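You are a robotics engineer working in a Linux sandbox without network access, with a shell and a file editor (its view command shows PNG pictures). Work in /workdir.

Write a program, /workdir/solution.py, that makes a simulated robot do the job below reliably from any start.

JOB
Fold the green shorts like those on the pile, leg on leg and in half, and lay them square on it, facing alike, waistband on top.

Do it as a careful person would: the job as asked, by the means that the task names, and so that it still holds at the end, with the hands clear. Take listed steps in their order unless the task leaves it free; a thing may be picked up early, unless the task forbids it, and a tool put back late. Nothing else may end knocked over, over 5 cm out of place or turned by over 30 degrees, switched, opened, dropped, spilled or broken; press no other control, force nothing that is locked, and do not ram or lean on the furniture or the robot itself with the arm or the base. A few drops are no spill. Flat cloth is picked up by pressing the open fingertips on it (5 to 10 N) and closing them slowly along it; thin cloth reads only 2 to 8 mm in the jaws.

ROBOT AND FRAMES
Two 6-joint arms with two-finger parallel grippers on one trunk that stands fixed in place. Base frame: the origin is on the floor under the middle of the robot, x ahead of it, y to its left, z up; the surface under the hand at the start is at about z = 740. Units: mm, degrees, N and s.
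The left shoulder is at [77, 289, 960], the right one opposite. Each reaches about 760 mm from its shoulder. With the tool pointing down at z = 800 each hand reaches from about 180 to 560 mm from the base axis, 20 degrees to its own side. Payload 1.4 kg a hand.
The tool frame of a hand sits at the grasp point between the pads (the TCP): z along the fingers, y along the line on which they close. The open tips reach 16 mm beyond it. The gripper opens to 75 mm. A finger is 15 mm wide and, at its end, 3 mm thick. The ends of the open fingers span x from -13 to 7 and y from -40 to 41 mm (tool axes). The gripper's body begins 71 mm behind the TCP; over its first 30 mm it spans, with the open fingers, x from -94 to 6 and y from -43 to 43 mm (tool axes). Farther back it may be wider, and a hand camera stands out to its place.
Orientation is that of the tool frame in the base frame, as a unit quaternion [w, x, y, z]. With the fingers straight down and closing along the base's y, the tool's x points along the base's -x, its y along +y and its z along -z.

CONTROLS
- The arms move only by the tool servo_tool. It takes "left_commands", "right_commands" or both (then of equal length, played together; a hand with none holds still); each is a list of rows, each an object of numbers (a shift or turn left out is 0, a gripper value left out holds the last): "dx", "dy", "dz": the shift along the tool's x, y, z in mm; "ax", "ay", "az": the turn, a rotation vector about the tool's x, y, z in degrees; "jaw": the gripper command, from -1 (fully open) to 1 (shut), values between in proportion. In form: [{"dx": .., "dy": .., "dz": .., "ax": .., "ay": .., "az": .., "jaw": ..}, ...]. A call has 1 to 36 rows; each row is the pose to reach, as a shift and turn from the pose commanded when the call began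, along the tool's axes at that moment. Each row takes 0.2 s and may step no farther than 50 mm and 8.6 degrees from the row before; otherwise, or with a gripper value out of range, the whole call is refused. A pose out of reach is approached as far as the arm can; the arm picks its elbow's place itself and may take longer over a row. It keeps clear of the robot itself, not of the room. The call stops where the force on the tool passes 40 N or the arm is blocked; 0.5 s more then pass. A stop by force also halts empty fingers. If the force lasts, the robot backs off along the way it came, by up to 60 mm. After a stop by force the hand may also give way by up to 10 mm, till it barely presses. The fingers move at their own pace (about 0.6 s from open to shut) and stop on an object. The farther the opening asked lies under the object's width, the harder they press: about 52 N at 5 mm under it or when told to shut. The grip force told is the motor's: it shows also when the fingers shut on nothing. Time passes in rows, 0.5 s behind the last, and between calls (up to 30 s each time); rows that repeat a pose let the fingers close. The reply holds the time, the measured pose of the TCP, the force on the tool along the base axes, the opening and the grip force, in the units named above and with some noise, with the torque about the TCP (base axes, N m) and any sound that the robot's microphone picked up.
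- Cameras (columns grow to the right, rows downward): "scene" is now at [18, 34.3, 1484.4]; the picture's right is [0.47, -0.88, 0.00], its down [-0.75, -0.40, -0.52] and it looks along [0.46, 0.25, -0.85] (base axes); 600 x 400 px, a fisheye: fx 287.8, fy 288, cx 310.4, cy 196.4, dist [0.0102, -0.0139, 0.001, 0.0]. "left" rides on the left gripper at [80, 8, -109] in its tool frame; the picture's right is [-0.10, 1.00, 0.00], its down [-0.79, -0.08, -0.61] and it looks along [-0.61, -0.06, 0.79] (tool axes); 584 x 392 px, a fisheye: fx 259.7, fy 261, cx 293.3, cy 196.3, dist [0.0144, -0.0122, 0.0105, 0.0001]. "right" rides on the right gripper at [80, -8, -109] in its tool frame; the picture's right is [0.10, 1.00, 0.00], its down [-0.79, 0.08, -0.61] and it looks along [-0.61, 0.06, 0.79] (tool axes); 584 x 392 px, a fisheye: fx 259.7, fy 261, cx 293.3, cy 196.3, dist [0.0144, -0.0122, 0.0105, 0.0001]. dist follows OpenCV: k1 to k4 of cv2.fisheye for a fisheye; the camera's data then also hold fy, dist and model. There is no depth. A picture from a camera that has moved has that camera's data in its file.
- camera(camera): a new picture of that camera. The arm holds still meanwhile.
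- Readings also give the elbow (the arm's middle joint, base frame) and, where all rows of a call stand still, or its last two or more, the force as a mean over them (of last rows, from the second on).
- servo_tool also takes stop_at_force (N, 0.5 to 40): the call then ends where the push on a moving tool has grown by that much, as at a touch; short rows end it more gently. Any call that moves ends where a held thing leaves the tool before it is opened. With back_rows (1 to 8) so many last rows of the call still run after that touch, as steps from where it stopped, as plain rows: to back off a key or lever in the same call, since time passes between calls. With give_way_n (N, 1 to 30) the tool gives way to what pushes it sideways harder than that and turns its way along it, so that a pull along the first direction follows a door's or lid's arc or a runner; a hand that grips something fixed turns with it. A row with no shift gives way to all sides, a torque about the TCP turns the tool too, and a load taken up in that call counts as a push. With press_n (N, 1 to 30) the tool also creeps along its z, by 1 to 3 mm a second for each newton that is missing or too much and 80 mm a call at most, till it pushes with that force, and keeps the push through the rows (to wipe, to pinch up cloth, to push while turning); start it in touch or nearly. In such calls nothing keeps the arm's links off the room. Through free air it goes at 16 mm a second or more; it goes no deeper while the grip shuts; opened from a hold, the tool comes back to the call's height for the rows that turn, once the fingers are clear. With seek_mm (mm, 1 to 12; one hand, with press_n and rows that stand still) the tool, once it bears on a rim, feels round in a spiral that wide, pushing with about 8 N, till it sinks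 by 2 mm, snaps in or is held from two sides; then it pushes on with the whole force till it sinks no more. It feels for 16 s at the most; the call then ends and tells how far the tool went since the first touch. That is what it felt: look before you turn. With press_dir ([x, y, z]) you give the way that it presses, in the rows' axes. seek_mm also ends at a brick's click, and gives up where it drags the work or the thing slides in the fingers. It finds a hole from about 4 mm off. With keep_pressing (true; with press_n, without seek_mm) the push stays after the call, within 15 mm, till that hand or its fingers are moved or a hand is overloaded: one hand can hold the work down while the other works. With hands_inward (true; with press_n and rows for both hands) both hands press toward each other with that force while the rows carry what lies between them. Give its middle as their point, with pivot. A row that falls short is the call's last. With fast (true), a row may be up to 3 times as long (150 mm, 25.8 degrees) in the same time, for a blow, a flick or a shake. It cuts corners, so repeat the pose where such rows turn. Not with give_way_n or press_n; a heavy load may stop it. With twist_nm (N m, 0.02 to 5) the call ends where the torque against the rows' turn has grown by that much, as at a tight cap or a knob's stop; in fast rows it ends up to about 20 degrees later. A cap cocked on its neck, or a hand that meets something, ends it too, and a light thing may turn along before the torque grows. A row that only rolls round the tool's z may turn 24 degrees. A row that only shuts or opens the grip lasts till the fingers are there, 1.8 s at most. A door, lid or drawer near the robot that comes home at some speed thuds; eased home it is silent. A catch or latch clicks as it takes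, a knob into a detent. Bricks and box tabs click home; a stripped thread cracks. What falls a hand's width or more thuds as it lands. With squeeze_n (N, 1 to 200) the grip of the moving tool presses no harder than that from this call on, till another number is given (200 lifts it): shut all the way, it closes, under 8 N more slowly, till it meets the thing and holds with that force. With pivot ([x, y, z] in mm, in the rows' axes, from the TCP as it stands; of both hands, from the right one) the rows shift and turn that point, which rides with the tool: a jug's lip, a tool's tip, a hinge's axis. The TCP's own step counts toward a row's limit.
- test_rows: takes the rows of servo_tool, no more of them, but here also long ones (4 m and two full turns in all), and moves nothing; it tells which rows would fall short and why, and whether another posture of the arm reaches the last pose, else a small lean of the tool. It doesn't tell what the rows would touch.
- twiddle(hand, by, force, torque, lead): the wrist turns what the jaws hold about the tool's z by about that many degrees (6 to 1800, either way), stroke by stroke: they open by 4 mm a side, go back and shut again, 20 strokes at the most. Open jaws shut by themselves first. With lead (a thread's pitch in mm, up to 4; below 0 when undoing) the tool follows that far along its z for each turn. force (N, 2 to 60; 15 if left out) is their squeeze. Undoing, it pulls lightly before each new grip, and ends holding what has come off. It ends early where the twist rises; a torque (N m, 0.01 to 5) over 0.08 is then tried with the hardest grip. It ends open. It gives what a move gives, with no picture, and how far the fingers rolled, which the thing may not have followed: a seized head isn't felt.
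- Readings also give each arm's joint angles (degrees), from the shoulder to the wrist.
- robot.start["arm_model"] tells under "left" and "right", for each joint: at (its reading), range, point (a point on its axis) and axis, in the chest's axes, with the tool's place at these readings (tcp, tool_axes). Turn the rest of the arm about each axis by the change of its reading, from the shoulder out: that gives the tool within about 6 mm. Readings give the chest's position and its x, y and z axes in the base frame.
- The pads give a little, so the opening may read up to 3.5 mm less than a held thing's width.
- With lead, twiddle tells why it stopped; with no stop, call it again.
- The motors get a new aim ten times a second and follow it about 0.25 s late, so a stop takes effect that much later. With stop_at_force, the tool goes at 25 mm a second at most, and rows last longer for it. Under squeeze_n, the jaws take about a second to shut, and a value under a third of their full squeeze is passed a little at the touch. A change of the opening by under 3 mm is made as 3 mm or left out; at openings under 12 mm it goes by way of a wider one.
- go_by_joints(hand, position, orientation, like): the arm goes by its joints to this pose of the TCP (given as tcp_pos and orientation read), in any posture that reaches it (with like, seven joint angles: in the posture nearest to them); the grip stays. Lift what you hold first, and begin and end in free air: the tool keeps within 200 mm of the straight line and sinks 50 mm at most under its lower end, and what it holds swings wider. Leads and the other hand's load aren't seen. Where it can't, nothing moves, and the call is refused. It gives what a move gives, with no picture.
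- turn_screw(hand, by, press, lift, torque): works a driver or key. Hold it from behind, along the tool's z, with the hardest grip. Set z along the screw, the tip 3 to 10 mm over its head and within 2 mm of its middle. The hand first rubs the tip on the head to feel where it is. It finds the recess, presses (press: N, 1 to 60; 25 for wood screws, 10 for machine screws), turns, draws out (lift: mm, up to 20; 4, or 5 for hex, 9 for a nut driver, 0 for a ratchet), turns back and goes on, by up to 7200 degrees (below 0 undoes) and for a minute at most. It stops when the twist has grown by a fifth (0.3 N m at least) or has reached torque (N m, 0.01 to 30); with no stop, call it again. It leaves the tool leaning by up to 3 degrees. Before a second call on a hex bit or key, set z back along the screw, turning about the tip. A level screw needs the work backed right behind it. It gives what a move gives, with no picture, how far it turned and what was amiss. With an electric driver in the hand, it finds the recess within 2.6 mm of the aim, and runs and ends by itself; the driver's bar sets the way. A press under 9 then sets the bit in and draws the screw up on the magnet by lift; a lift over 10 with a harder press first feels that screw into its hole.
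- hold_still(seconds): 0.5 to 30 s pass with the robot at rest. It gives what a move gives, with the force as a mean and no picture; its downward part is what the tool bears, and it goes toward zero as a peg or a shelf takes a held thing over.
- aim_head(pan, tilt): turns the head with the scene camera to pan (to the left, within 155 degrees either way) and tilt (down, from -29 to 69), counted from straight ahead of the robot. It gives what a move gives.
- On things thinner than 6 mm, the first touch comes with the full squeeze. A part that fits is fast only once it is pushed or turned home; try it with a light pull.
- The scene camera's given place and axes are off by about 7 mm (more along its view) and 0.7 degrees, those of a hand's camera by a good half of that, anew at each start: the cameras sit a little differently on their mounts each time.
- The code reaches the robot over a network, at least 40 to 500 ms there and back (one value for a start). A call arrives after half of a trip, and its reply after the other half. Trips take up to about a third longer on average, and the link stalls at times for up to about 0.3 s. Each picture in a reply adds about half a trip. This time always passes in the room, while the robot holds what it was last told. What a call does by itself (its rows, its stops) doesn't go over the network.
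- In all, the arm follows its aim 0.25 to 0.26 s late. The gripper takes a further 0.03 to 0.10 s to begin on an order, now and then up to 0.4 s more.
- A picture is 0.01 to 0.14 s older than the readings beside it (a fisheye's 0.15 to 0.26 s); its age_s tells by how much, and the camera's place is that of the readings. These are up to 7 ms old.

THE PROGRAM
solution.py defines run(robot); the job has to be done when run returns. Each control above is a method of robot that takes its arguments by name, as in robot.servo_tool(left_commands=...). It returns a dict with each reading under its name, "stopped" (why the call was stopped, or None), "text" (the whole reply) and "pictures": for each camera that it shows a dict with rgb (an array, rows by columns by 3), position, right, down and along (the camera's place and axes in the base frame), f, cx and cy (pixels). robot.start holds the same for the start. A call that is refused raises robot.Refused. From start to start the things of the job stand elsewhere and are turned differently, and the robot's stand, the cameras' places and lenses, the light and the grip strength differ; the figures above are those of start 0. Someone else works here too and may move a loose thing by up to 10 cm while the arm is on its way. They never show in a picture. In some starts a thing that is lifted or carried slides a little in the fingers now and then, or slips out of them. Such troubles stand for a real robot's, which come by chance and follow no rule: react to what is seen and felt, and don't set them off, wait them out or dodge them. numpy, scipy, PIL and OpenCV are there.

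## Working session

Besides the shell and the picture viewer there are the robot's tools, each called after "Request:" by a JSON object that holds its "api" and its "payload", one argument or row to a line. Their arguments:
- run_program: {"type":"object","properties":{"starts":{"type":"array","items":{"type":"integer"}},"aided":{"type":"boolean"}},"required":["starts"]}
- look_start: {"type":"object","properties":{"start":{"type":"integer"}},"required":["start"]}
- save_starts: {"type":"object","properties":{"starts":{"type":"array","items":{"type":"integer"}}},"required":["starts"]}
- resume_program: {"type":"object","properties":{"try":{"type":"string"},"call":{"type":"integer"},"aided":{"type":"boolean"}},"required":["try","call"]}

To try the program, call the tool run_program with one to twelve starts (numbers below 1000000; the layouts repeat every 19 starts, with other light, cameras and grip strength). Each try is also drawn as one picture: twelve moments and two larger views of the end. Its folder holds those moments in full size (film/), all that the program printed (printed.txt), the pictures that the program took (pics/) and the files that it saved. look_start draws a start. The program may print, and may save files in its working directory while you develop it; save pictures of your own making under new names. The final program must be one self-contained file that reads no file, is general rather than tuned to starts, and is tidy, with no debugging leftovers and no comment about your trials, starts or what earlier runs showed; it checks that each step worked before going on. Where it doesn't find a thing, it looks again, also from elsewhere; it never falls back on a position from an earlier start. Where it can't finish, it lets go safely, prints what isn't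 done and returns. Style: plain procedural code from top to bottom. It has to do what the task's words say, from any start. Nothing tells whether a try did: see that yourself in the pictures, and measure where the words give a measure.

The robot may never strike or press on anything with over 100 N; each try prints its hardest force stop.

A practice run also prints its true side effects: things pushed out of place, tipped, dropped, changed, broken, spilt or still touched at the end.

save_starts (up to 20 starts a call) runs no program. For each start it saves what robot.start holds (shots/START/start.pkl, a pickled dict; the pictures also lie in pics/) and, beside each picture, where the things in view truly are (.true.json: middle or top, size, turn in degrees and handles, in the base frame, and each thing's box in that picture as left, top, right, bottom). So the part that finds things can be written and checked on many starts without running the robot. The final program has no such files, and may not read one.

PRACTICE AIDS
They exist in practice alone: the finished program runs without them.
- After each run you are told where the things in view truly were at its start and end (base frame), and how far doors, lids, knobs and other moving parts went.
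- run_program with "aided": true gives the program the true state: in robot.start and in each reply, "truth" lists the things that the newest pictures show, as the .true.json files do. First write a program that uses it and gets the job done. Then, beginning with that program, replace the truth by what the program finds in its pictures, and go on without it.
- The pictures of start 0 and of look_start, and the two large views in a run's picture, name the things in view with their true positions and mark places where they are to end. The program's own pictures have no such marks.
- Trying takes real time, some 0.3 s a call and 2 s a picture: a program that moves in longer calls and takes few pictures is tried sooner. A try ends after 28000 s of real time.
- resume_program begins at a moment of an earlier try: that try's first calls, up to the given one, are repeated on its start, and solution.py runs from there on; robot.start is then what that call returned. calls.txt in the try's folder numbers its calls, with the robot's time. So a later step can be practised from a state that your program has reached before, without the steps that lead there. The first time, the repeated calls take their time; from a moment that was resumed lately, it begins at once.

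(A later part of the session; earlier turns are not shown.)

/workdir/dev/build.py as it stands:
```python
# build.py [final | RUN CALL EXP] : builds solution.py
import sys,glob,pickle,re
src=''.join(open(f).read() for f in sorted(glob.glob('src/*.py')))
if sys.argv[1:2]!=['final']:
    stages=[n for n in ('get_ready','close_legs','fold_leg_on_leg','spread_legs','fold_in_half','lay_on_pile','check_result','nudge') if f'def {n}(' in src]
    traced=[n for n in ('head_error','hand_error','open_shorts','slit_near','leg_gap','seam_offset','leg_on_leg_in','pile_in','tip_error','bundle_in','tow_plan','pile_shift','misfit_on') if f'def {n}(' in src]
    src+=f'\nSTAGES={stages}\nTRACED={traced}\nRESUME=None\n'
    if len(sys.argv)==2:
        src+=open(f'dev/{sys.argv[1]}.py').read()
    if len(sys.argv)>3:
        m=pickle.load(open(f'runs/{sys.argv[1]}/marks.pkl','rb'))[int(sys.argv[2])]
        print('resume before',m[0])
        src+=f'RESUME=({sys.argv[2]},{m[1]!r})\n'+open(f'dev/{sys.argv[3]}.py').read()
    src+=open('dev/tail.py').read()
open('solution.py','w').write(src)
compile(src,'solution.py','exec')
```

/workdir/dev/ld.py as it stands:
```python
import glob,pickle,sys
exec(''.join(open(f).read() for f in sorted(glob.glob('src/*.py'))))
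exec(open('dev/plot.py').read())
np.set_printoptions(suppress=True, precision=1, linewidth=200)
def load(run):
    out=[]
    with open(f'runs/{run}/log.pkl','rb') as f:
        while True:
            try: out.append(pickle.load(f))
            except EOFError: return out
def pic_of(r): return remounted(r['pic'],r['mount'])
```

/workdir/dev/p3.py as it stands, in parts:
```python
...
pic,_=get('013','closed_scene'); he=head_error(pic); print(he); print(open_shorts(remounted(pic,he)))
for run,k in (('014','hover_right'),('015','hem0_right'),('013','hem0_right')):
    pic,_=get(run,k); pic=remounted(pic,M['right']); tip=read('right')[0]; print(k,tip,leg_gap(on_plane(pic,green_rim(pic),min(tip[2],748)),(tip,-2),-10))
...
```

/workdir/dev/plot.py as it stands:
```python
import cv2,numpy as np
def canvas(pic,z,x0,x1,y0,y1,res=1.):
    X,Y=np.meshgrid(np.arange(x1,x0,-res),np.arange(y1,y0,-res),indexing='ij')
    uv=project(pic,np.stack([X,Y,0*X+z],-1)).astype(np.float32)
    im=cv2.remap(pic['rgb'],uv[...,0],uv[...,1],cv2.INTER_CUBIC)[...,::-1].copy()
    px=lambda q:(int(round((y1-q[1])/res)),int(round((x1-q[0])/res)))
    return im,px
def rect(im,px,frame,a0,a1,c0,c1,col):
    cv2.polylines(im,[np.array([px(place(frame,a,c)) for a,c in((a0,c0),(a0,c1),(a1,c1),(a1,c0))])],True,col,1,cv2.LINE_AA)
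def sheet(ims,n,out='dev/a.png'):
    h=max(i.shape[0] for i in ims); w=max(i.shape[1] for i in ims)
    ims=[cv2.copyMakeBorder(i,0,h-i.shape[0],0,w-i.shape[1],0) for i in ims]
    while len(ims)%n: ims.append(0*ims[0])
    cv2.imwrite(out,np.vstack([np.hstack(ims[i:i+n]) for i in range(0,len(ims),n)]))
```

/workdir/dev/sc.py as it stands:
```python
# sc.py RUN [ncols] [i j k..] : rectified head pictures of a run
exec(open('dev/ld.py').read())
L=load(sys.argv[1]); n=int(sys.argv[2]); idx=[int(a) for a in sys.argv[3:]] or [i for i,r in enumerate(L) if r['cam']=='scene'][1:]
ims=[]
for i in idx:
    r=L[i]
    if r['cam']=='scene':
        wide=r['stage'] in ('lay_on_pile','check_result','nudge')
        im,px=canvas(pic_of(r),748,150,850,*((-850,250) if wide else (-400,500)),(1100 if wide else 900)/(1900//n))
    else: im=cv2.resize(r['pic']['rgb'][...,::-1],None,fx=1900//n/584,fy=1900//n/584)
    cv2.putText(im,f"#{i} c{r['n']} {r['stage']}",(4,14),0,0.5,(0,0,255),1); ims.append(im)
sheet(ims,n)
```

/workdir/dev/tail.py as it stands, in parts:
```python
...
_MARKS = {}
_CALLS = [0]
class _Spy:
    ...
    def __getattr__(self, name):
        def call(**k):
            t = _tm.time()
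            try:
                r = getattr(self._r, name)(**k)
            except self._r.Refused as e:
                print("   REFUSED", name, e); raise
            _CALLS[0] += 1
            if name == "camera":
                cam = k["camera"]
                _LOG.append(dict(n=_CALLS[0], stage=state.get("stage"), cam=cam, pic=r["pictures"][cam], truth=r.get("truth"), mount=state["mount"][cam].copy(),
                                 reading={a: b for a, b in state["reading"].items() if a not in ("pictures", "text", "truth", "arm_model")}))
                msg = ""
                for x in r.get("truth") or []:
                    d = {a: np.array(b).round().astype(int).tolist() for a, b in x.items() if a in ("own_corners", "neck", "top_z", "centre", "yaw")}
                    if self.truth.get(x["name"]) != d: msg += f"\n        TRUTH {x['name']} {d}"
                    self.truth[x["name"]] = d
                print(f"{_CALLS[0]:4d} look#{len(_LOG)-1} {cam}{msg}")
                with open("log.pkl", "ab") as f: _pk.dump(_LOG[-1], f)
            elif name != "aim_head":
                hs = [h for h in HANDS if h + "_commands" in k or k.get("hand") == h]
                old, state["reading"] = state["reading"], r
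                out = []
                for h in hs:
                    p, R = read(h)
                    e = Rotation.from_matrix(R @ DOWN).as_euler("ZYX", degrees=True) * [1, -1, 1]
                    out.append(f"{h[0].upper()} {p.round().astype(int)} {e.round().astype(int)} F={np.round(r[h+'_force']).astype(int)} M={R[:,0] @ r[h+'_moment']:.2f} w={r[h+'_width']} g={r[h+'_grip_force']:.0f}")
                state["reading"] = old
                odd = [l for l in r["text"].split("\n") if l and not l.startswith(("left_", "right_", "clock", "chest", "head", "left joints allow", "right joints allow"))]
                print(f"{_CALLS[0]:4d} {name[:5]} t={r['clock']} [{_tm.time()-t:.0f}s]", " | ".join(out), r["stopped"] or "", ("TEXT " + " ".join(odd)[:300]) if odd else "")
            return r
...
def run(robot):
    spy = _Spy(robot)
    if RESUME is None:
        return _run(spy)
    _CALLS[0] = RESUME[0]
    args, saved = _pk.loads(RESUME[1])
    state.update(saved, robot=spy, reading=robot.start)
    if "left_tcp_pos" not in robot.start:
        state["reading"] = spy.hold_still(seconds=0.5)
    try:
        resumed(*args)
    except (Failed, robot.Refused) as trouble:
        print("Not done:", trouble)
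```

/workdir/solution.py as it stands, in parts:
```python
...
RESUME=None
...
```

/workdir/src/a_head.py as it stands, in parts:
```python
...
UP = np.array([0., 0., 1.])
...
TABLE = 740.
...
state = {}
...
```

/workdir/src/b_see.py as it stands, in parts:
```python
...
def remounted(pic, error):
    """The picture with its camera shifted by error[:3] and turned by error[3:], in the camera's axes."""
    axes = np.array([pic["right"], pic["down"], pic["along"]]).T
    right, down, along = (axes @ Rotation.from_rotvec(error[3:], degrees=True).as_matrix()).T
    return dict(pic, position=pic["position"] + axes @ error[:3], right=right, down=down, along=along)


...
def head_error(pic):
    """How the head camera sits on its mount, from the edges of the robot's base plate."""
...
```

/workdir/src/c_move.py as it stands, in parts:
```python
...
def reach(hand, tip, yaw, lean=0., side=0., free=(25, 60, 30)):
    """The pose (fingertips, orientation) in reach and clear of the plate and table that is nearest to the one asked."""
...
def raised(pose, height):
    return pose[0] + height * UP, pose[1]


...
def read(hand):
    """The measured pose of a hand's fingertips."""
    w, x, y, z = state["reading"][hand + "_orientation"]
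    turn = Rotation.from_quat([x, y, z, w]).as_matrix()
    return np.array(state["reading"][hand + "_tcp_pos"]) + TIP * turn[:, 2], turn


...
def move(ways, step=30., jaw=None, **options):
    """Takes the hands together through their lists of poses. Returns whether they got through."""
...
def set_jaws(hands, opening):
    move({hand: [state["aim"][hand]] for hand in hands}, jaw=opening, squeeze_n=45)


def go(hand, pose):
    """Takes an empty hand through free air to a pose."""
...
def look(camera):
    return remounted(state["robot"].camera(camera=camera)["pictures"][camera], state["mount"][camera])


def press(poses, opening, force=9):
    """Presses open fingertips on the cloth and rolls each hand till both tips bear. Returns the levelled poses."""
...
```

```bash
cd /workdir && grep -E "TRUTH|move" runs/024_start0/printed.txt | cut -c1-250 | tail -22; echo; grep -E "TRUTH|move" runs/020_start0/printed.txt | cut -c1-250 | head -24; echo; sed -n '/fold_leg_on_leg/,/spread_legs/p' runs/035_start8/printed.txt | cut -c1-230; cat > dev/t.py <<'EOF'
exec(open('dev/ld.py').read())
ims=[]
def old(run,k):
    r=pickle.load(open(f'runs/{run}_start0/log.pkl','rb'))[k]; return list(r['pictures'].values())[0]
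he=head_error(old('013','closed_scene'))
for run,k in (('013','closed_scene'),('020','hang_scene'),('024','k0_scene'),('024','laid_scene'),('024','d_scene'),('029','d_scene')):
    ims.append(canvas(remounted(old(run,k),he),748,150,850,-200,500,1.5)[0])
for run,i in (('035_start8',12),('035_start0',21)):
    ims.append(canvas(pic_of(load(run)[i]),748,150,850,-200,500,1.5)[0])
sheet(ims,4)
EOF
python3 dev/t.py
```

```text
move left tip=[602.  136.6 872.6] lean=43 F=[2.1, -2.2, -0.3] w=3.6 g=51.2 t=63.2  err [ -7.5  -3.4 -22.1] [26s]
move right tip=[248.7  37.4 971.6] lean=16 F=[-0.3, -1.0, -0.8] w=4.2 g=10.2 t=63.2  err [ 5.1 -2.8 -3.3] [26s]
  TRUTH k0 {'centre': [406, 49, 818], 'top_z': 978, 'own_corners': [[147, -41, 742], [149, -72, 753], [627, 6, 742], [614, 73, 741]], 'neck': [653, 142, 860]}
move left tip=[607.2 291.3 762.5] lean=42 F=[-1.8, -0.2, 1.4] w=3.9 g=52.4 t=67.1  err [-0.7 -8.3 -2.7] [25s]
move right tip=[245.9 237.2 770.7] lean=32 F=[-3.2, -5.5, 0.5] w=4.2 g=9.8 t=67.1  err [3.6 1.9 5.6] [25s]
  TRUTH laid {'centre': [432, 160, 747], 'top_z': 775, 'own_corners': [[197, -5, 742], [199, -19, 764], [671, 108, 752], [666, 131, 742]], 'neck': [658, 297, 757]}
move left tip=[607.7 291.7 762.4] lean=42 F=[-2.3, -1.2, 0.2] w=35.9 g=0.0 t=68.8  err [-0.2 -8.  -2.7] [10s]
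move right tip=[246.4 237.8 771.7] lean=32 F=[-1.0, -2.0, 1.3] w=36.1 g=0.0 t=68.8  err [4.1 2.5 6.6] [10s]
move left tip=[598.8 330.8 809.6] lean=31 F=[0.2, 0.1, -1.0] w=35.9 g=0.0 t=71.1  err [ -3.1  -3.8 -20.3] [13s]
move right tip=[241.6 253.5 818.7] lean=25 F=[0.6, 0.4, -1.6] w=36.1 g=0.0 t=71.1  err [ -0.3  -1.5 -11.3] [13s]
move left tip=[304.9 447.6 884.6] lean=1 F=[-0.4, 0.4, -0.6] w=35.9 g=0.0 t=74.9  err [  4.8  -2.  -15.4] [5s]
move right tip=[ 280.7 -399.   889.9] lean=2 F=[-1.7, 0.3, 0.2] w=36.1 g=0.1 t=74.9  err [  0.4   0.7 -10.1] [5s]
  TRUTH d {'centre': [432, 160, 747], 'top_z': 774, 'own_corners': [[197, -6, 741], [199, -17, 765], [672, 107, 752], [667, 130, 742]], 'neck': [658, 303, 751]}

move left tip=[514.9 296.6 853.6] lean=20 F=[-2.8, -1.2, -1.0] w=0.0 g=29.4 t=44.2  err [-5.1 -3.1 -6.4] [25s]
move right tip=[255.   36.1 774.9] lean=39 F=[1.5, 0.8, -0.4] w=4.2 g=10.6 t=44.2  err [ -0.1   0.1 -10.1] [25s]
move left tip=[642.6  18.5 784.5] lean=40 F=[-2.7, 2.8, -0.2] w=49.9 g=0.1 t=46.4  err [10.1 -7.9 12.1] [35s]
move left tip=[635.8  19.2 750.5] lean=37 F=[0.4, 0.6, 14.5] w=49.9 g=0.0 t=48.8  err [ 46.1 -25.5  74.4] [36s]
move left tip=[636.3  20.3 750. ] lean=38 F=[1.3, 0.9, 13.9] w=49.7 g=0.0 t=49.8  err [ 48.1 -26.4  75.2] [14s]
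move left tip=[636.8  21.4 749.7] lean=38 F=[1.0, -0.8, 14.7] w=49.9 g=0.1 t=50.8  err [ 49.2 -26.   75.4] [12s]
  TRUTH w0 {'centre': [438, 27, 744], 'top_z': 780, 'own_corners': [[178, 268, 744], [173, -206, 745], [667, -175, 744], [670, 219, 749]], 'neck': [689, 24, 742]}
move left tip=[639.6  16.7 750.1] lean=39 F=[0.6, -0.7, 14.3] w=3.9 g=52.3 t=53.5  err [ 51.8 -30.4  75.7] [38s]
  TRUTH w1 {'centre': [446, 25, 744], 'top_z': 780, 'own_corners': [[197, 278, 744], [182, -208, 744], [674, -164, 745], [682, 192, 752]], 'neck': [689, 24, 765]}
move left tip=[639.8  18.3 755. ] lean=41 F=[-6.2, 1.2, 5.1] w=3.9 g=52.2 t=55.3  err [ 7.2 -8.3 12.5] [12s]
move left tip=[609.3   8.9 966.2] lean=50 F=[-2.2, 2.0, -1.8] w=3.9 g=52.1 t=58.5  err [ -5.2  -0.8 -23.1] [22s]
move right tip=[ 250.   -74.3 1021.3] lean=25 F=[0.1, -0.4, -2.5] w=4.2 g=10.5 t=58.5  err [  4.9   0.6 -13.8] [22s]
  TRUTH hang {'centre': [417, -37, 878], 'top_z': 1027, 'own_corners': [[155, -74, 776], [163, -122, 774], [639, -27, 776], [623, 54, 789]], 'neck': [660, 22, 964]}
move left tip=[616.6 225.7 764. ] lean=39 F=[-5.2, -1.1, 0.7] w=3.9 g=52.1 t=64.3  err [-3.3 -9.  -1.2] [37s]
move right tip=[246.9 214.6 769.1] lean=25 F=[-1.1, -2.2, 0.7] w=4.2 g=10.2 t=64.3  err [ 4.6 -0.8  4.1] [37s]
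  TRUTH laid {'centre': [433, 115, 748], 'top_z': 772, 'own_corners': [[184, -27, 742], [184, -44, 759], [668, 45, 743], [642, 127, 741]], 'neck': [668, 231, 759]}
move left tip=[617.8 226.7 764.8] lean=39 F=[0.6, -0.4, 0.7] w=35.9 g=0.0 t=66.8  err [-2.2 -8.  -0.4] [9s]
move right tip=[247.  215.  769.1] lean=25 F=[-1.8, -4.1, 0.7] w=36.1 g=0.0 t=66.8  err [ 4.7 -0.4  4.1] [9s]
move left tip=[619.4 268.2 809.9] lean=32 F=[1.8, 0.6, -0.9] w=35.9 g=0.1 t=68.8  err [ -0.5  -3.4 -20.1] [12s]
move right tip=[241.4 241.7 823.7] lean=25 F=[-0.4, -0.2, -1.0] w=36.1 g=0.1 t=68.8  err [-0.6  1.4 -6.4] [12s]
move left tip=[306.  448.4 884.1] lean=2 F=[2.2, 0.7, -0.4] w=35.9 g=0.2 t=72.5  err [  5.8  -1.2 -15.9] [4s]
move right tip=[ 284.2 -397.9  891. ] lean=2 F=[-1.6, 1.3, -1.1] w=36.1 g=0.1 t=72.5  err [ 3.8  1.7 -9. ] [4s]
  TRUTH d {'centre': [433, 115, 747], 'top_z': 772, 'own_corners': [[184, -28, 741], [184, -40, 761], [669, 41, 743], [643, 127, 741]], 'neck': [671, 234, 752]}

===== fold_leg_on_leg after call 21
  22 go_by t=30.3 [3s] R [260 125 826] [-2 -9  1] F=[-2 -1 -1] M=-0.03 w=75.2 g=0  
  23 servo t=31.7 [2s] R [256 126 774] [ -2 -10   0] F=[-1 -1  0] M=0.02 w=72.0 g=0  
  24 servo t=33.4 [6s] R [259 126 748] [-2 -9  0] F=[-2 -2 11] M=-0.32 w=71.6 g=0  
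  25 servo t=34.4 [7s] R [258 126 748] [ -2 -10   2] F=[ 1  1 12] M=-0.36 w=71.6 g=0  
  26 servo t=35.4 [6s] R [259 126 747] [ -2 -10   5] F=[ 3  2 12] M=0.36 w=72.0 g=0  
  27 servo t=36.4 [7s] R [257 126 746] [ -2 -10   4] F=[-2 -2  9] M=-0.15 w=72.0 g=0  
  28 look#8 right
        TRUTH green shorts {'centre': [443, 122, 742], 'top_z': 757, 'own_corners': [[203, 418, 743], [191, -165, 743], [678, -81, 745], [685, 313, 750]], 'neck': [688, 118, 742]}
      leg_gap [15.9, 17.0]
  29 servo t=38.1 [8s] R [252 119 764] [ -3 -12   2] F=[0 0 0] M=0.00 w=72.0 g=0  
  30 servo t=39.3 [1s] R [256 145 772] [ -2 -10   5] F=[-2 -3  1] M=-0.03 w=72.0 g=0  
  31 servo t=41.2 [7s] R [259 139 747] [-2 -9  3] F=[-2 -3 10] M=-0.23 w=72.0 g=0  
  32 servo t=42.2 [6s] R [258 140 747] [ -2 -10   5] F=[ 2  2 12] M=0.30 w=72.0 g=0  
  33 servo t=43.2 [5s] R [258 140 747] [ -2 -10   4] F=[-1 -2 10] M=-0.12 w=72.0 g=0  
  34 look#9 right
      leg_gap [1.3, 15.9]
  35 servo t=46.6 [22s] R [258 141 747] [ -2 -10   4] F=[ 1  2 12] M=0.09 w=2.4 g=47  
  36 servo t=47.9 [11s] R [257 141 750] [ -2 -10   5] F=[-2 -3  3] M=-0.02 w=2.4 g=47  
  37 servo t=49.8 [17s] R [258 138 775] [ -1 -12  36] F=[ 2  2 -1] M=0.12 w=2.4 g=47  
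  38 go_by t=51.8 [13s] L [503 300 869] [-3 21  0] F=[1 0 1] M=-0.01 w=75.2 g=0  
  39 servo t=53.9 [13s] L [633 119 808] [-3 29 -1] F=[-7  2  0] M=0.01 w=75.2 g=0  
  40 servo t=55.1 [6s] L [630 120 778] [-2 28  0] F=[-3  1  0] M=0.01 w=50.0 g=0  
  41 servo t=57.1 [11s] L [621 122 747] [-3 25  0] F=[-4  1 13] M=0.29 w=49.6 g=0  
  42 servo t=58.2 [7s] L [621 122 747] [-3 25 -2] F=[-1  0 15] M=0.12 w=49.6 g=0  
  43 look#10 left
        TRUTH green shorts {'centre': [438, 125, 744], 'top_z': 782, 'own_corners': [[188, 387, 744], [174, -122, 748], [665, -80, 745], [677, 313, 750]], 'neck': [687, 118, 742]}
      seam_offset -10.0
  44 servo t=60.1 [9s] L [618 123 755] [-3 25 -2] F=[ 1  0 -2] M=-0.03 w=50.0 g=0  
  45 servo t=61.4 [7s] L [629 111 772] [-3 28 -3] F=[-4  2  0] M=0.04 w=50.0 g=0  
  46 servo t=63.6 [12s] L [619 112 747] [-3 25 -2] F=[-2  0 12] M=-0.05 w=50.0 g=0  
  47 look#11 left
        TRUTH green shorts {'centre': [438, 125, 744], 'top_z': 782, 'own_corners': [[189, 388, 743], [174, -122, 748], [665, -80, 745], [678, 313, 750]], 'neck': [687, 118, 742]}
      seam_offset -0.5
  48 servo t=66.4 [19s] L [622 110 748] [-3 25 -2] F=[ 1  0 14] M=0.02 w=3.6 g=52  
  49 servo t=68.0 [10s] L [623 111 752] [-3 26 -2] F=[ 2 -2  6] M=-0.03 w=3.6 g=53  
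  50 servo t=71.3 [23s] L [613  19 971] [ 6 49 -3] F=[-2  0 -2] M=0.10 w=3.2 g=54 | R [ 282  -54 1024] [12 -3 27] F=[ 1  0 -3] M=-0.05 w=2.4 g=46  
  51 servo t=77.2 [33s] L [614 300 767] [ 10  29 -30] F=[-1 -1 -1] M=-0.08 w=3.2 g=53 | R [269 240 769] [10 -3 25] F=[-2 -4  1] M=0.05 w=2.4 g=47  
  52 servo t=78.5 [8s] L [614 301 767] [ 10  29 -30] F=[-3  0  0] M=-0.03 w=36.4 g=0 | R [270 242 771] [10 -2 25] F=[-2 -3  1] M=0.01 w=36.4 g=0  
  53 servo t=80.8 [11s] L [608 339 836] [  9  29 -10] F=[-1  0 -1] M=0.04 w=36.4 g=0 | R [262 265 838] [ 6  3 27] F=[-2 -2  0] M=-0.06 w=36.4 g=0  
  54 go_by t=82.7 [2s] L [ 93 595 998] [75  0  0] F=[0 2 1] M=0.03 w=36.4 g=0  
  55 go_by t=85.3 [4s] R [  92 -592  995] [-74   0   1] F=[ 0 -1  0] M=-0.05 w=36.4 g=0  
===== spread_legs after call 55
```

View /workdir/dev/a.png

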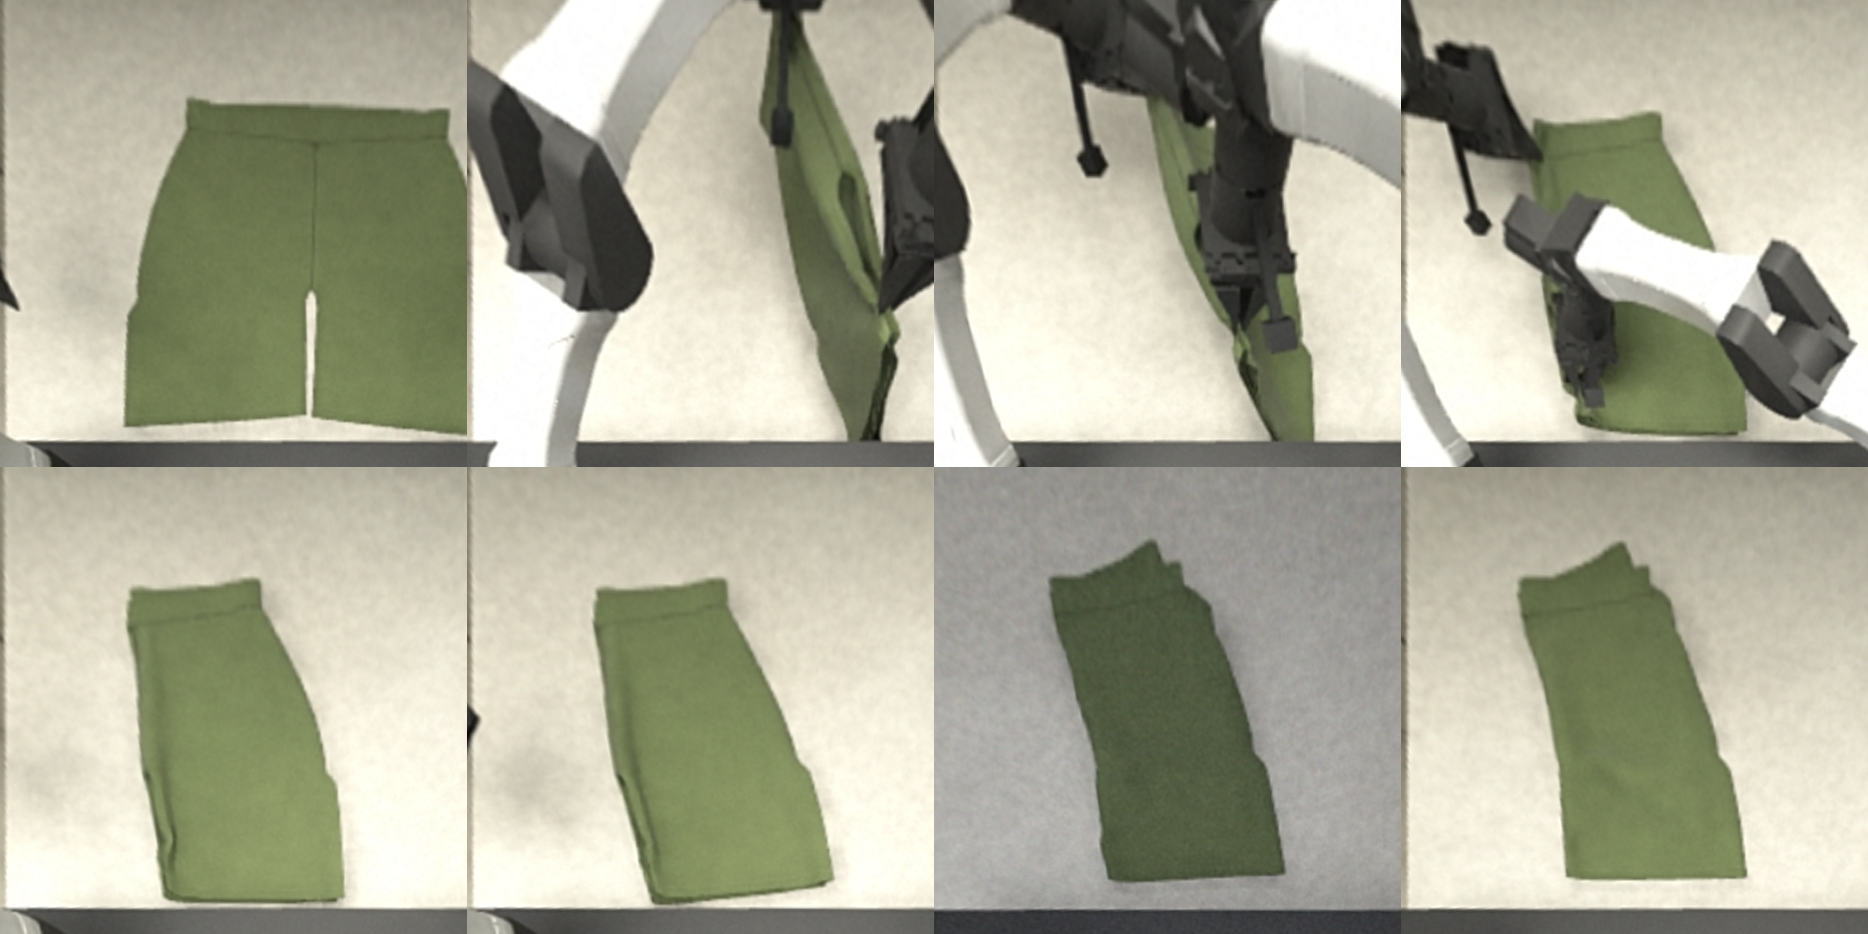

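```bash
cd /workdir && sed -n '150,300p' dev/lib1.py | grep -n -A16 -E "^def (close|press|pinch2|both|shut)\(" | cut -c1-200; grep -E "TRUTH|move|feel" runs/015_start0/printed.txt | cut -c1-220
```

```text
67:def shut(*hands):
68-    move(**{h: [S["aim"][h]] for h in hands}, jaw=0)
69-
70-def feel(h):
71-    r = S["r"]; p, R = pose(r, h)
72-    m = float(R[:, 0] @ np.array(r[h + "_moment"]))
73-    print("   Mx %.2f" % m, "F", r[h + "_force"], "ytilt %.1f" % np.degrees(np.arcsin(R[2, 1])), "z %.1f" % tip_of(h)[2])
74-    return m, r[h + "_force"][2]
75-
76:def press(spec, width, force=9):
77-    """spec: hand -> (tip, R). Presses both fingertips on the cloth, levelled. Returns hand -> (tip, R)"""
78-    spec = dict(spec)
79-    stride = {h: [3., 0.] for h in spec}
80-    for i in range(5):
81-        move(**{h: [loaded(h, at_tip(t, R), -force * UP)] for h, (t, R) in spec.items()}, step=15, jaw=width)
82-        done = True
83-        for h, (t, R) in spec.items():
84-            m, f = feel(h)
85-            share = np.clip(m / (max(f, 4) * width / 2000), -1, 1)
86-            if abs(share) > 0.5:
87-                done = False
88-                if share * stride[h][1] < 0:
89-                    stride[h][0] /= 2
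90-                stride[h][1] = share
91-                spec[h] = (t, R @ rot([1, 0, 0], share * stride[h][0]))
92-        if done:
--
96:def close(spec, width, force=9):
97-    move(**{h: [S["aim"][h]] for h in spec}, jaw=0, squeeze_n=45)
98-
99-def reach(hand, tip, yaw, toward=None, least=0):
100-    p, R = easy(hand, tip, yaw, yaw if toward is None else toward, least)
101-    return p, R
102-
103-def joints(hand, p, R):
104-    """vectorised joint angles (n, 6); nan where out of reach"""
105-    z, x = R[..., 2], R[..., 0]
106-    W = p - 166.3 * z - 44 * x
107-    az = np.arctan2(W[:, 1] - BASE[hand][1], W[:, 0] - BASE[hand][0])
108-    u = np.stack([np.cos(az), np.sin(az), 0 * az], 1)
109-    v = np.cross(UP, u)
110-    lean = np.arctan2((z * u).sum(1), -z[:, 2])
111-    d = np.sin(lean)[:, None] * u - np.cos(lean)[:, None] * UP
112-    J = W - 74 * d
move right tip=[256.4  40.8 769.7] lean=12 F=[-2.4, -2.2, -0.2] w=72.0 g=0.0 t=22.0  err [ 3.3  2.5 -2.2] [2s]
move right tip=[257.2  39.9 747.4] lean=12 F=[-0.5, -3.8, 13.1] w=71.8 g=0.1 t=23.6  err [-2.2  8.8 30.6] [5s]
move right tip=[256.5  40.2 747. ] lean=14 F=[1.4, -2.0, 12.9] w=71.8 g=0.2 t=24.6  err [-1.8 11.  29.8] [4s]
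move right tip=[256.4  39.9 746.1] lean=14 F=[0.1, 0.1, 13.8] w=72.0 g=0.0 t=25.7  err [-1.3 12.  28.9] [5s]
  TRUTH hem0 {'centre': [451, 30, 742], 'top_z': 757, 'own_corners': [[209, 317, 742], [192, -244, 742], [682, -176, 745], [694, 219, 750]], 'neck': [694, 23, 742]}
move right tip=[256.   41.2 746.4] lean=15 F=[0.5, 1.1, 13.0] w=4.9 g=13.2 t=38.5  err [-3.1 13.1 29.2] [120s]
move right tip=[256.   41.2 746.4] lean=15 F=[-0.1, -1.0, 12.7] w=4.9 g=13.9 t=39.5  err [-3.1 13.1 29.2] [10s]
  TRUTH hem1 {'centre': [445, 30, 743], 'top_z': 771, 'own_corners': [[193, 287, 744], [179, -213, 745], [672, -175, 745], [683, 218, 750]], 'neck': [694, 23, 742]}
move right tip=[252.6  36.2 807.1] lean=15 F=[1.0, 1.3, -1.6] w=4.4 g=10.9 t=41.5  err [  0.1  -1.9 -14.9] [18s]
  TRUTH up {'centre': [436, 27, 749], 'top_z': 815, 'own_corners': [[176, 267, 745], [172, -205, 745], [664, -173, 745], [668, 219, 750]], 'neck': [689, 25, 742]}
```

```bash
cd /workdir && ls runs/035_start8/film runs/035_start0/film; grep "=====" runs/035_start8/printed.txt
```

```text
runs/035_start0/film:
00_0s.png
01_12s.png
02_19s.png
03_34s.png
04_46s.png
05_55s.png
06_71s.png
07_89s.png
08_111s.png
09_138s.png
10_159s.png
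11_175s.png

runs/035_start8/film:
00_0s.png
01_12s.png
02_19s.png
03_39s.png
04_64s.png
05_83s.png
06_103s.png
07_118s.png
08_140s.png
09_173s.png
10_183s.png
11_191s.png
===== get_ready after call 0
===== close_legs after call 4
===== fold_leg_on_leg after call 21
===== spread_legs after call 55
===== fold_in_half after call 80
===== lay_on_pile after call 111
```

```bash
cd /workdir && grep -n -A12 "^def close" runs/015_start0/solution.py | cut -c1-200; grep -n -A12 "^def close" runs/016_start0/solution.py | cut -c1-200; grep -n -A6 "^def close" runs/020_start0/solution.py | cut -c1-200; cat runs/015_start0/calls.txt | tail -8 | cut -c1-200
```

```text
291:def close(spec, width, force=9, rows=6):
292-    move(**{h: [loaded(h, at_tip(t + 1.5 * unit(0), R), -force * UP)] for h, (t, R) in spec.items()}, rows_min=rows, jaw=(width, 0))
293-    shut(*spec)
294-
295-AIM = {'left': ([330.0, 400.0, 896.0], [[-0.9396926207859083, -0.34202014332566866, 0.0], [-0.34202014332566866, 0.9396926207859083, 0.0], [0.0, 0.0, -0.9999999999999999]]), 'right': ([300.0, -250
296-
297-def run(robot):
298-    begin(robot)
299-    K, th, c = true_pose()
300-    tip = own(K, th, -155, 3, 2)
301-    R = tool(0, 14, 180)
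302-    move(right=[raised(at_tip(tip, R), 30)], step=45, jaw=72)
303-    spec = press({"right": (tip, R)}, 72)
291:def close(spec, width, force=9):
292-    move(**{h: [S["aim"][h]] for h in spec}, jaw=0, squeeze_n=45)
293-
294-def reach(hand, tip, yaw, toward=None, least=0):
295-    p, R = easy(hand, tip, yaw, yaw if toward is None else toward, least)
296-    return p, R
297-
298-def joints(hand, p, R):
299-    """vectorised joint angles (n, 6); nan where out of reach"""
300-    z, x = R[..., 2], R[..., 0]
301-    W = p - 166.3 * z - 44 * x
302-    az = np.arctan2(W[:, 1] - BASE[hand][1], W[:, 0] - BASE[hand][0])
303-    u = np.stack([np.cos(az), np.sin(az), 0 * az], 1)
296:def close(spec, width, force=9):
297-    move(**{h: [S["aim"][h]] for h in spec}, jaw=0, squeeze_n=45)
298-
299-def reach(hand, tip, yaw, toward=None, least=0):
300-    p, R = easy(hand, tip, yaw, yaw if toward is None else toward, least)
301-    return p, R
302-
14 25.7 s servo_tool
15 26.0 s camera
16 38.5 s servo_tool
17 39.5 s servo_tool
18 39.8 s camera
19 41.5 s servo_tool
20 41.8 s camera
21 42.2 s camera
```

```bash
cd /workdir && python3 - <<'EOF'
p='dev/tail.py'; s=open(p).read()
s=s.replace('''            t = _tm.time()
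            try:''','''            t = _tm.time()
            if _CALLS[0] not in _MARKS:
                _MARKS[_CALLS[0]] = (state.get("stage"), _pk.dumps(([], {k: v for k, v in state.items() if k not in ("robot", "reading")})))
                _pk.dump(_MARKS, open("marks.pkl", "wb"))
            try:''')
s=s.replace('''    if RESUME is None:
''','''    if RESUME is None:
''')
s=s.replace('''    _CALLS[0] = RESUME[0]
''','''    _CALLS[0] = RESUME[0]
''')
s+='''

def snap(*cams):
    for c in cams: look(c)
'''
open(p,'w').write(s)
EOF
cat > dev/x1.py <<'EOF'
def resumed(shorts):
    heading = shorts["frame"][1]
    hem = reach("right", shorts["hem"] + 2 * UP + [0, 15, 0], heading, free=(12, 50, 0))
    go("right", raised(hem, 80))
    move({"right":[raised(hem,25)]},jaw=72)
    poses=press({"right":hem},72)
    snap("right")
    set_jaws(["right"],0)
    snap("right")
    move({"right":[poses["right"]]})
    p=read("right")[0]*[1,1,0]
    move({"right": [reach("right", p + (TABLE + 45) * UP, heading, -5, 38)]}, step=45)
    snap("right","scene")
    move({"right": [reach("right", p + (TABLE + 150) * UP, heading, -5, 38)]}, step=45)
    snap("right","scene")
EOF
python3 dev/build.py 035_start8 21 x1
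```

```text
resume before fold_leg_on_leg
```

Request:
{"api": "resume_program", "payload": {
  "try": "035_start8",
  "call": 21,
  "aided": true
}}

```text
start 8: the program ran to its end; ended at 48 s after 17 calls; force stops 0; side effects: porch shorts is still touched; picture: runs/036_start8/film.png
truly, at the start (base frame, mm): green shorts middle [532.0, 133.0, 743.0], its own corners (two of the hem, then the upper outer ends) [[308.0, 460.0, 746.0], [281.0, -173.0, 746.0], [765.0, -75.0, 747.0], [781.0, 317.0, 751.0]], the middle of its top edge [774.0, 123.0, 742.0], 100% lying open
truly, at the end (base frame, mm): green shorts middle [419.0, 137.0, 754.0], its own corners (two of the hem, then the upper outer ends) [[186.0, 390.0, 742.0], [133.0, -32.0, 729.0], [616.0, -79.0, 745.0], [672.0, 306.0, 750.0]], the middle of its top edge [659.0, 113.0, 742.0], 87% lying open
  22 go_by t=30.1 [3s] R [262 152 826] [-1 -9  3] F=[ 0  0 -1] M=-0.11 w=75.2 g=0  
  23 servo t=31.4 [1s] R [253 140 766] [ -2 -11   0] F=[-1 -2  0] M=-0.03 w=72.0 g=0  
  24 servo t=33.2 [6s] R [259 140 749] [-2 -9  0] F=[ 0 -1 10] M=-0.25 w=71.6 g=0  
  25 servo t=34.2 [7s] R [258 140 748] [ -2 -10   2] F=[ 2  1 12] M=-0.34 w=71.6 g=0  
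  26 servo t=35.2 [5s] R [258 140 747] [ -2 -10   4] F=[ 2  0 12] M=-0.30 w=71.6 g=0  
  27 servo t=36.4 [5s] R [259 140 748] [-2 -9  6] F=[ 3  4 12] M=0.53 w=72.0 g=0  
  28 servo t=37.4 [5s] R [258 139 747] [ -2 -10   5] F=[-1  0 10] M=0.28 w=72.0 g=0  
  29 look#0 right
        TRUTH green shorts {'centre': [443, 122, 742], 'top_z': 757, 'own_corners': [[203, 418, 743], [191, -165, 743], [678, -81, 745], [685, 313, 750]], 'neck': [688, 118, 742]}
  30 servo t=40.5 [17s] R [257 138 747] [ -3 -10   4] F=[ 0 -4 11] M=0.02 w=9.2 g=35  
  31 look#1 right
        TRUTH green shorts {'centre': [439, 123, 743], 'top_z': 766, 'own_corners': [[188, 388, 744], [178, -132, 745], [669, -81, 745], [676, 313, 750]], 'neck': [688, 118, 742]}
  32 servo t=42.2 [8s] R [258 141 754] [ -3 -10   4] F=[-1 -3  3] M=-0.00 w=2.4 g=53  
  33 servo t=44.3 [13s] R [260 137 775] [ -1 -12  36] F=[ 2  2 -2] M=0.14 w=2.4 g=53  
  34 look#2 right
        TRUTH green shorts {'centre': [435, 126, 744], 'top_z': 787, 'own_corners': [[188, 388, 743], [168, -116, 746], [661, -81, 745], [676, 313, 750]], 'neck': [686, 117, 742]}
  35 look#3 scene
  36 servo t=46.6 [9s] R [260 134 876] [-3 -6 36] F=[ 0  0 -2] M=0.03 w=2.4 g=53  
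  37 look#4 right
        TRUTH green shorts {'centre': [419, 137, 754], 'top_z': 881, 'own_corners': [[186, 390, 742], [133, -32, 729], [616, -79, 745], [672, 306, 750]], 'neck': [659, 113, 742]}
  38 look#5 scene
```

```bash
cd /workdir && python3 dev/sc.py 036_start8 3 0 1 2 3 4 5
```

```text
(no output)
```

View /workdir/dev/a.png

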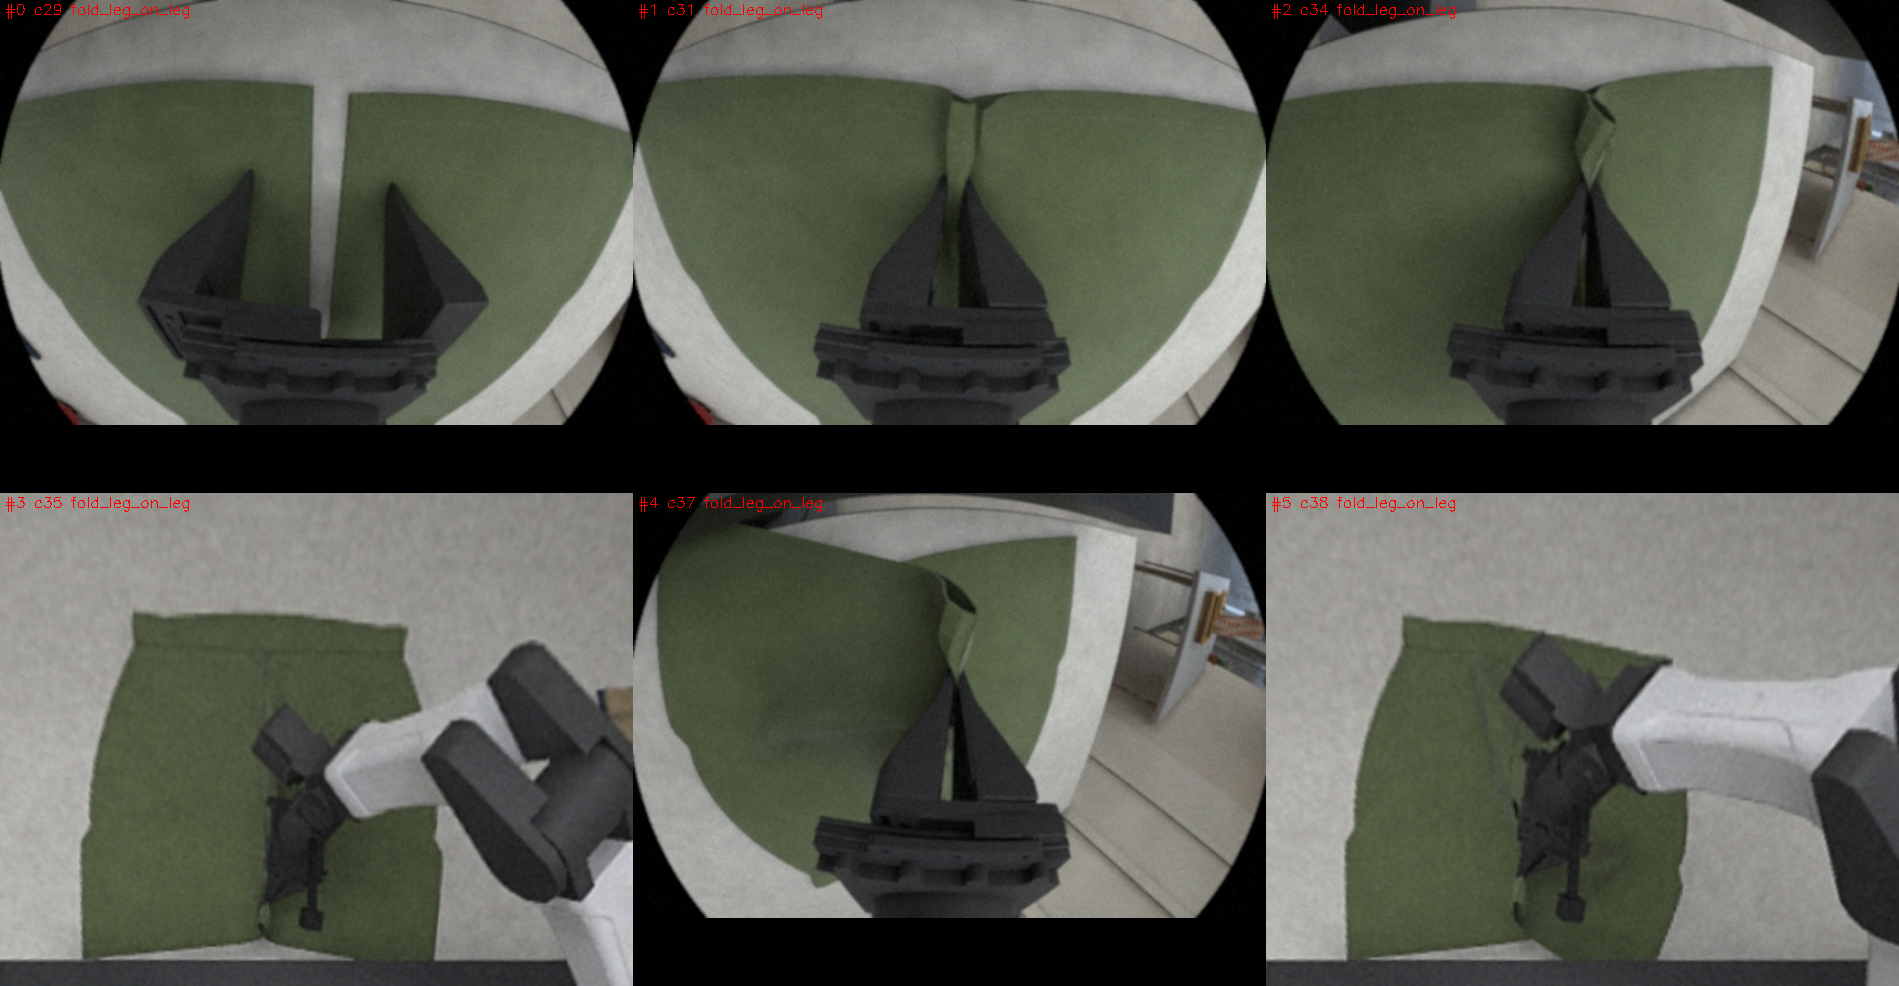

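```bash
cd /workdir && cat > dev/t.py <<'EOF'
exec(open('dev/ld.py').read())
ims=[]
def old(run,k):
    r=pickle.load(open(f'runs/{run}_start0/log.pkl','rb'))[k]; return list(r['pictures'].values())[0]
for run,k in (('015','hem0_right'),('015','hem1_right'),('015','up_right'),('013','hem0_right'),('013','up_right'),('020','hang_right'),('028','hang_scene'),('028','hang_right'),('028','hang_left')):
    im=old(run,k)['rgb'][...,::-1].copy(); cv2.putText(im,run+k,(4,14),0,0.5,(0,0,255),1); ims.append(im)
sheet(ims,3)
EOF
python3 dev/t.py; grep TRUTH runs/028_start0/printed.txt | cut -c1-220; for r in 009 010 011 012; do echo "=== $r"; python3 - <<EOF
s=open('runs/${r}_start0/solution.py').read()
print(s[s.rindex('def run('):][:1500])
EOF
done
```

```text
  TRUTH c0 {'centre': [454, 32, 742], 'top_z': 757, 'own_corners': [[227, 357, 743], [210, -280, 743], [687, -176, 745], [701, 218, 750]], 'neck': [694, 23, 742]}
  TRUTH c1 {'centre': [453, 33, 743], 'top_z': 761, 'own_corners': [[229, 338, 747], [209, -254, 744], [676, -173, 745], [691, 213, 752]], 'neck': [694, 23, 742]}
  TRUTH w0 {'centre': [454, 35, 743], 'top_z': 764, 'own_corners': [[228, 336, 746], [208, -247, 744], [674, -173, 745], [693, 215, 751]], 'neck': [697, 22, 742]}
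  TRUTH w1 {'centre': [459, 33, 743], 'top_z': 772, 'own_corners': [[235, 336, 746], [208, -246, 744], [688, -159, 745], [707, 190, 750]], 'neck': [691, 21, 769]}
  TRUTH hang {'centre': [450, -12, 903], 'top_z': 1061, 'own_corners': [[288, 62, 742], [304, -67, 742], [628, -2, 839], [626, 45, 840]], 'neck': [642, 17, 1028]}
=== 009
def run(robot):
    begin(robot)
    robot.aim_head(pan=0, tilt=58)
    K, th, c = true_pose()
    slide(K, th, np.array([540, 20, TABLE]), 35, {"left": (-90, 200), "right": (-10, -190)})
    move(left=[easy("left", (380, 380, 860), 20)], right=[easy("right", (420, -250, 860), 20)], step=45)
    snap("slid", "scene")
    K, th, c = true_pose()
    print(K, th)
    hem = c[0] + 32 * unit(th - 45)
    waist = c[3] + 25 * unit(th - 180) + 27 * unit(th - 90)
    move(left=[easy("left", waist + 80 * UP, th - 20, th - 20)], right=[easy("right", (300, 0, 860), 70)], step=45)
    pinch({"right": (hem, 85, 20 * unit(-5)), "left": (waist, th - 20, 20 * unit(th - 110))})
    snap("pinched", "scene")

=== 010
def run(robot):
    begin(robot)
    robot.aim_head(pan=0, tilt=58)
    move(left=[at_tip((330, 330, 940), tool(5)), at_tip((180, 560, 950), tool(60))], right=[at_tip((330, -100, 900), tool(30)), at_tip((300, 0, 860), tool(70))], step=48)
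    for y, yaw, lean, toward in ((300, 90, 32, 90), (300, 75, 32, 75), (300, 105, 36, 105), (150, 90, 0, 90), (-220, 0, 0, 0), (-220, 90, 0, 0), (-220, 45, 0, 0), (-220, 0, 30, 180), (-220, -45, 0, 0)):
        test(f"y={y} yaw={yaw} lean={lean}", right=[at_tip((x, y, 742), tool(yaw, lean, toward)) for x in range(300, 139, -10)])
    move(right=[at_tip((330, -60, 800), tool(100, 40, 130))], step=48)
    snap("a", "right")
    move(right=[at_tip((300, -480, 830), tool(60, 30, 150))], step=48)
    snap("b", "right")

=== 011
def run(robot):
    begin(robot)
    robot.aim_head(pan=0, tilt=58)
    K, th, c = true_pose()
    slide(K, th, np.array([412, 50, TABLE]), 0, {"left": (-70, 220), "right": (-70, -220)})
    move(left=[at_tip((330, 400, 880), tool(20)), at_tip((180, 560, 900), tool(60))], right=[at_tip((330, -100, 860), tool(30)), at_tip((280, 100, 840), tool(90, 20, 90))], step=48)
    snap("slid", "scene")
    K, th, c = true_pose()
    print(K, th)
    hem = c[0] + 32 * unit(th) + 25 * unit(th - 90)
    waist = c[3] + 35 * unit(th - 180) + 32 * unit(th - 90)
    x = pinch({"right": (hem, 90, 20 * unit(0))}, name="hem")["right"]
    move(right=[raised(x, 40), at_tip((290, 140, 850), tool(80, 35, 80))], left=[S["aim"]["left"], easy("left", (450, 420, 850), 10)], step=35)
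    snap("half", "scene")
    move(left=[easy("left", waist + 60 * UP, 0, 0)], step=45)
    x = pinch({"left": (waist, 0, 20 * unit(-90))}, name="waist")
    snap("pinched", "scene")

=== 012
def run(robot):
    begin(robot)
    move(left=[easy("left", (669, 174, 752), 0, 0), easy("left", (668, 160, 800), 0, 0)], right=[S["aim"]["right"], at_tip((270, 120, 920), tool(70, 30, 75))], step=35, jaw=0)
    snap("a", "scene")
    move(left=[rolled("left", (665, 100, 865), 20), rolled("left", (665, 30, 890), 45)], right=[at_tip((255, 30, 975), tool(55, 25, 70)), at_tip((245, -70, 960), tool(45, 20, 70))], step=35)
    snap("b", "scene")
    move(left=[rolled("left", (665, -60, 860), 75), rolled("left", (665, -120, 785), 90)], right=[at_tip((245, -180, 880), tool(40, 20, 90)), at_tip((245, -240, 780), tool(40, 30, 90))], step=35)
    snap("c", "scene", "left", "right")
    move(left=[S["aim"]["left"], rolled("left", (665, -145, 800), 90)], right=[S["aim"]["right"], at_tip((245, -280, 790), tool(40, 30, 90))], jaw=30, rows_min=2)
    move(left=[rolled("left", (640, -120, 870), 90), rolled("left", (500, 150, 930), 0), at_tip((300, 450, 920), tool(30))], right=[at_tip((255, -300, 880), tool(40, 10, 90)), at_tip((300, -400, 930), tool(0)), at_tip((250, -520, 930), tool(-40))], step=48)
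    snap("d", "scene")
```

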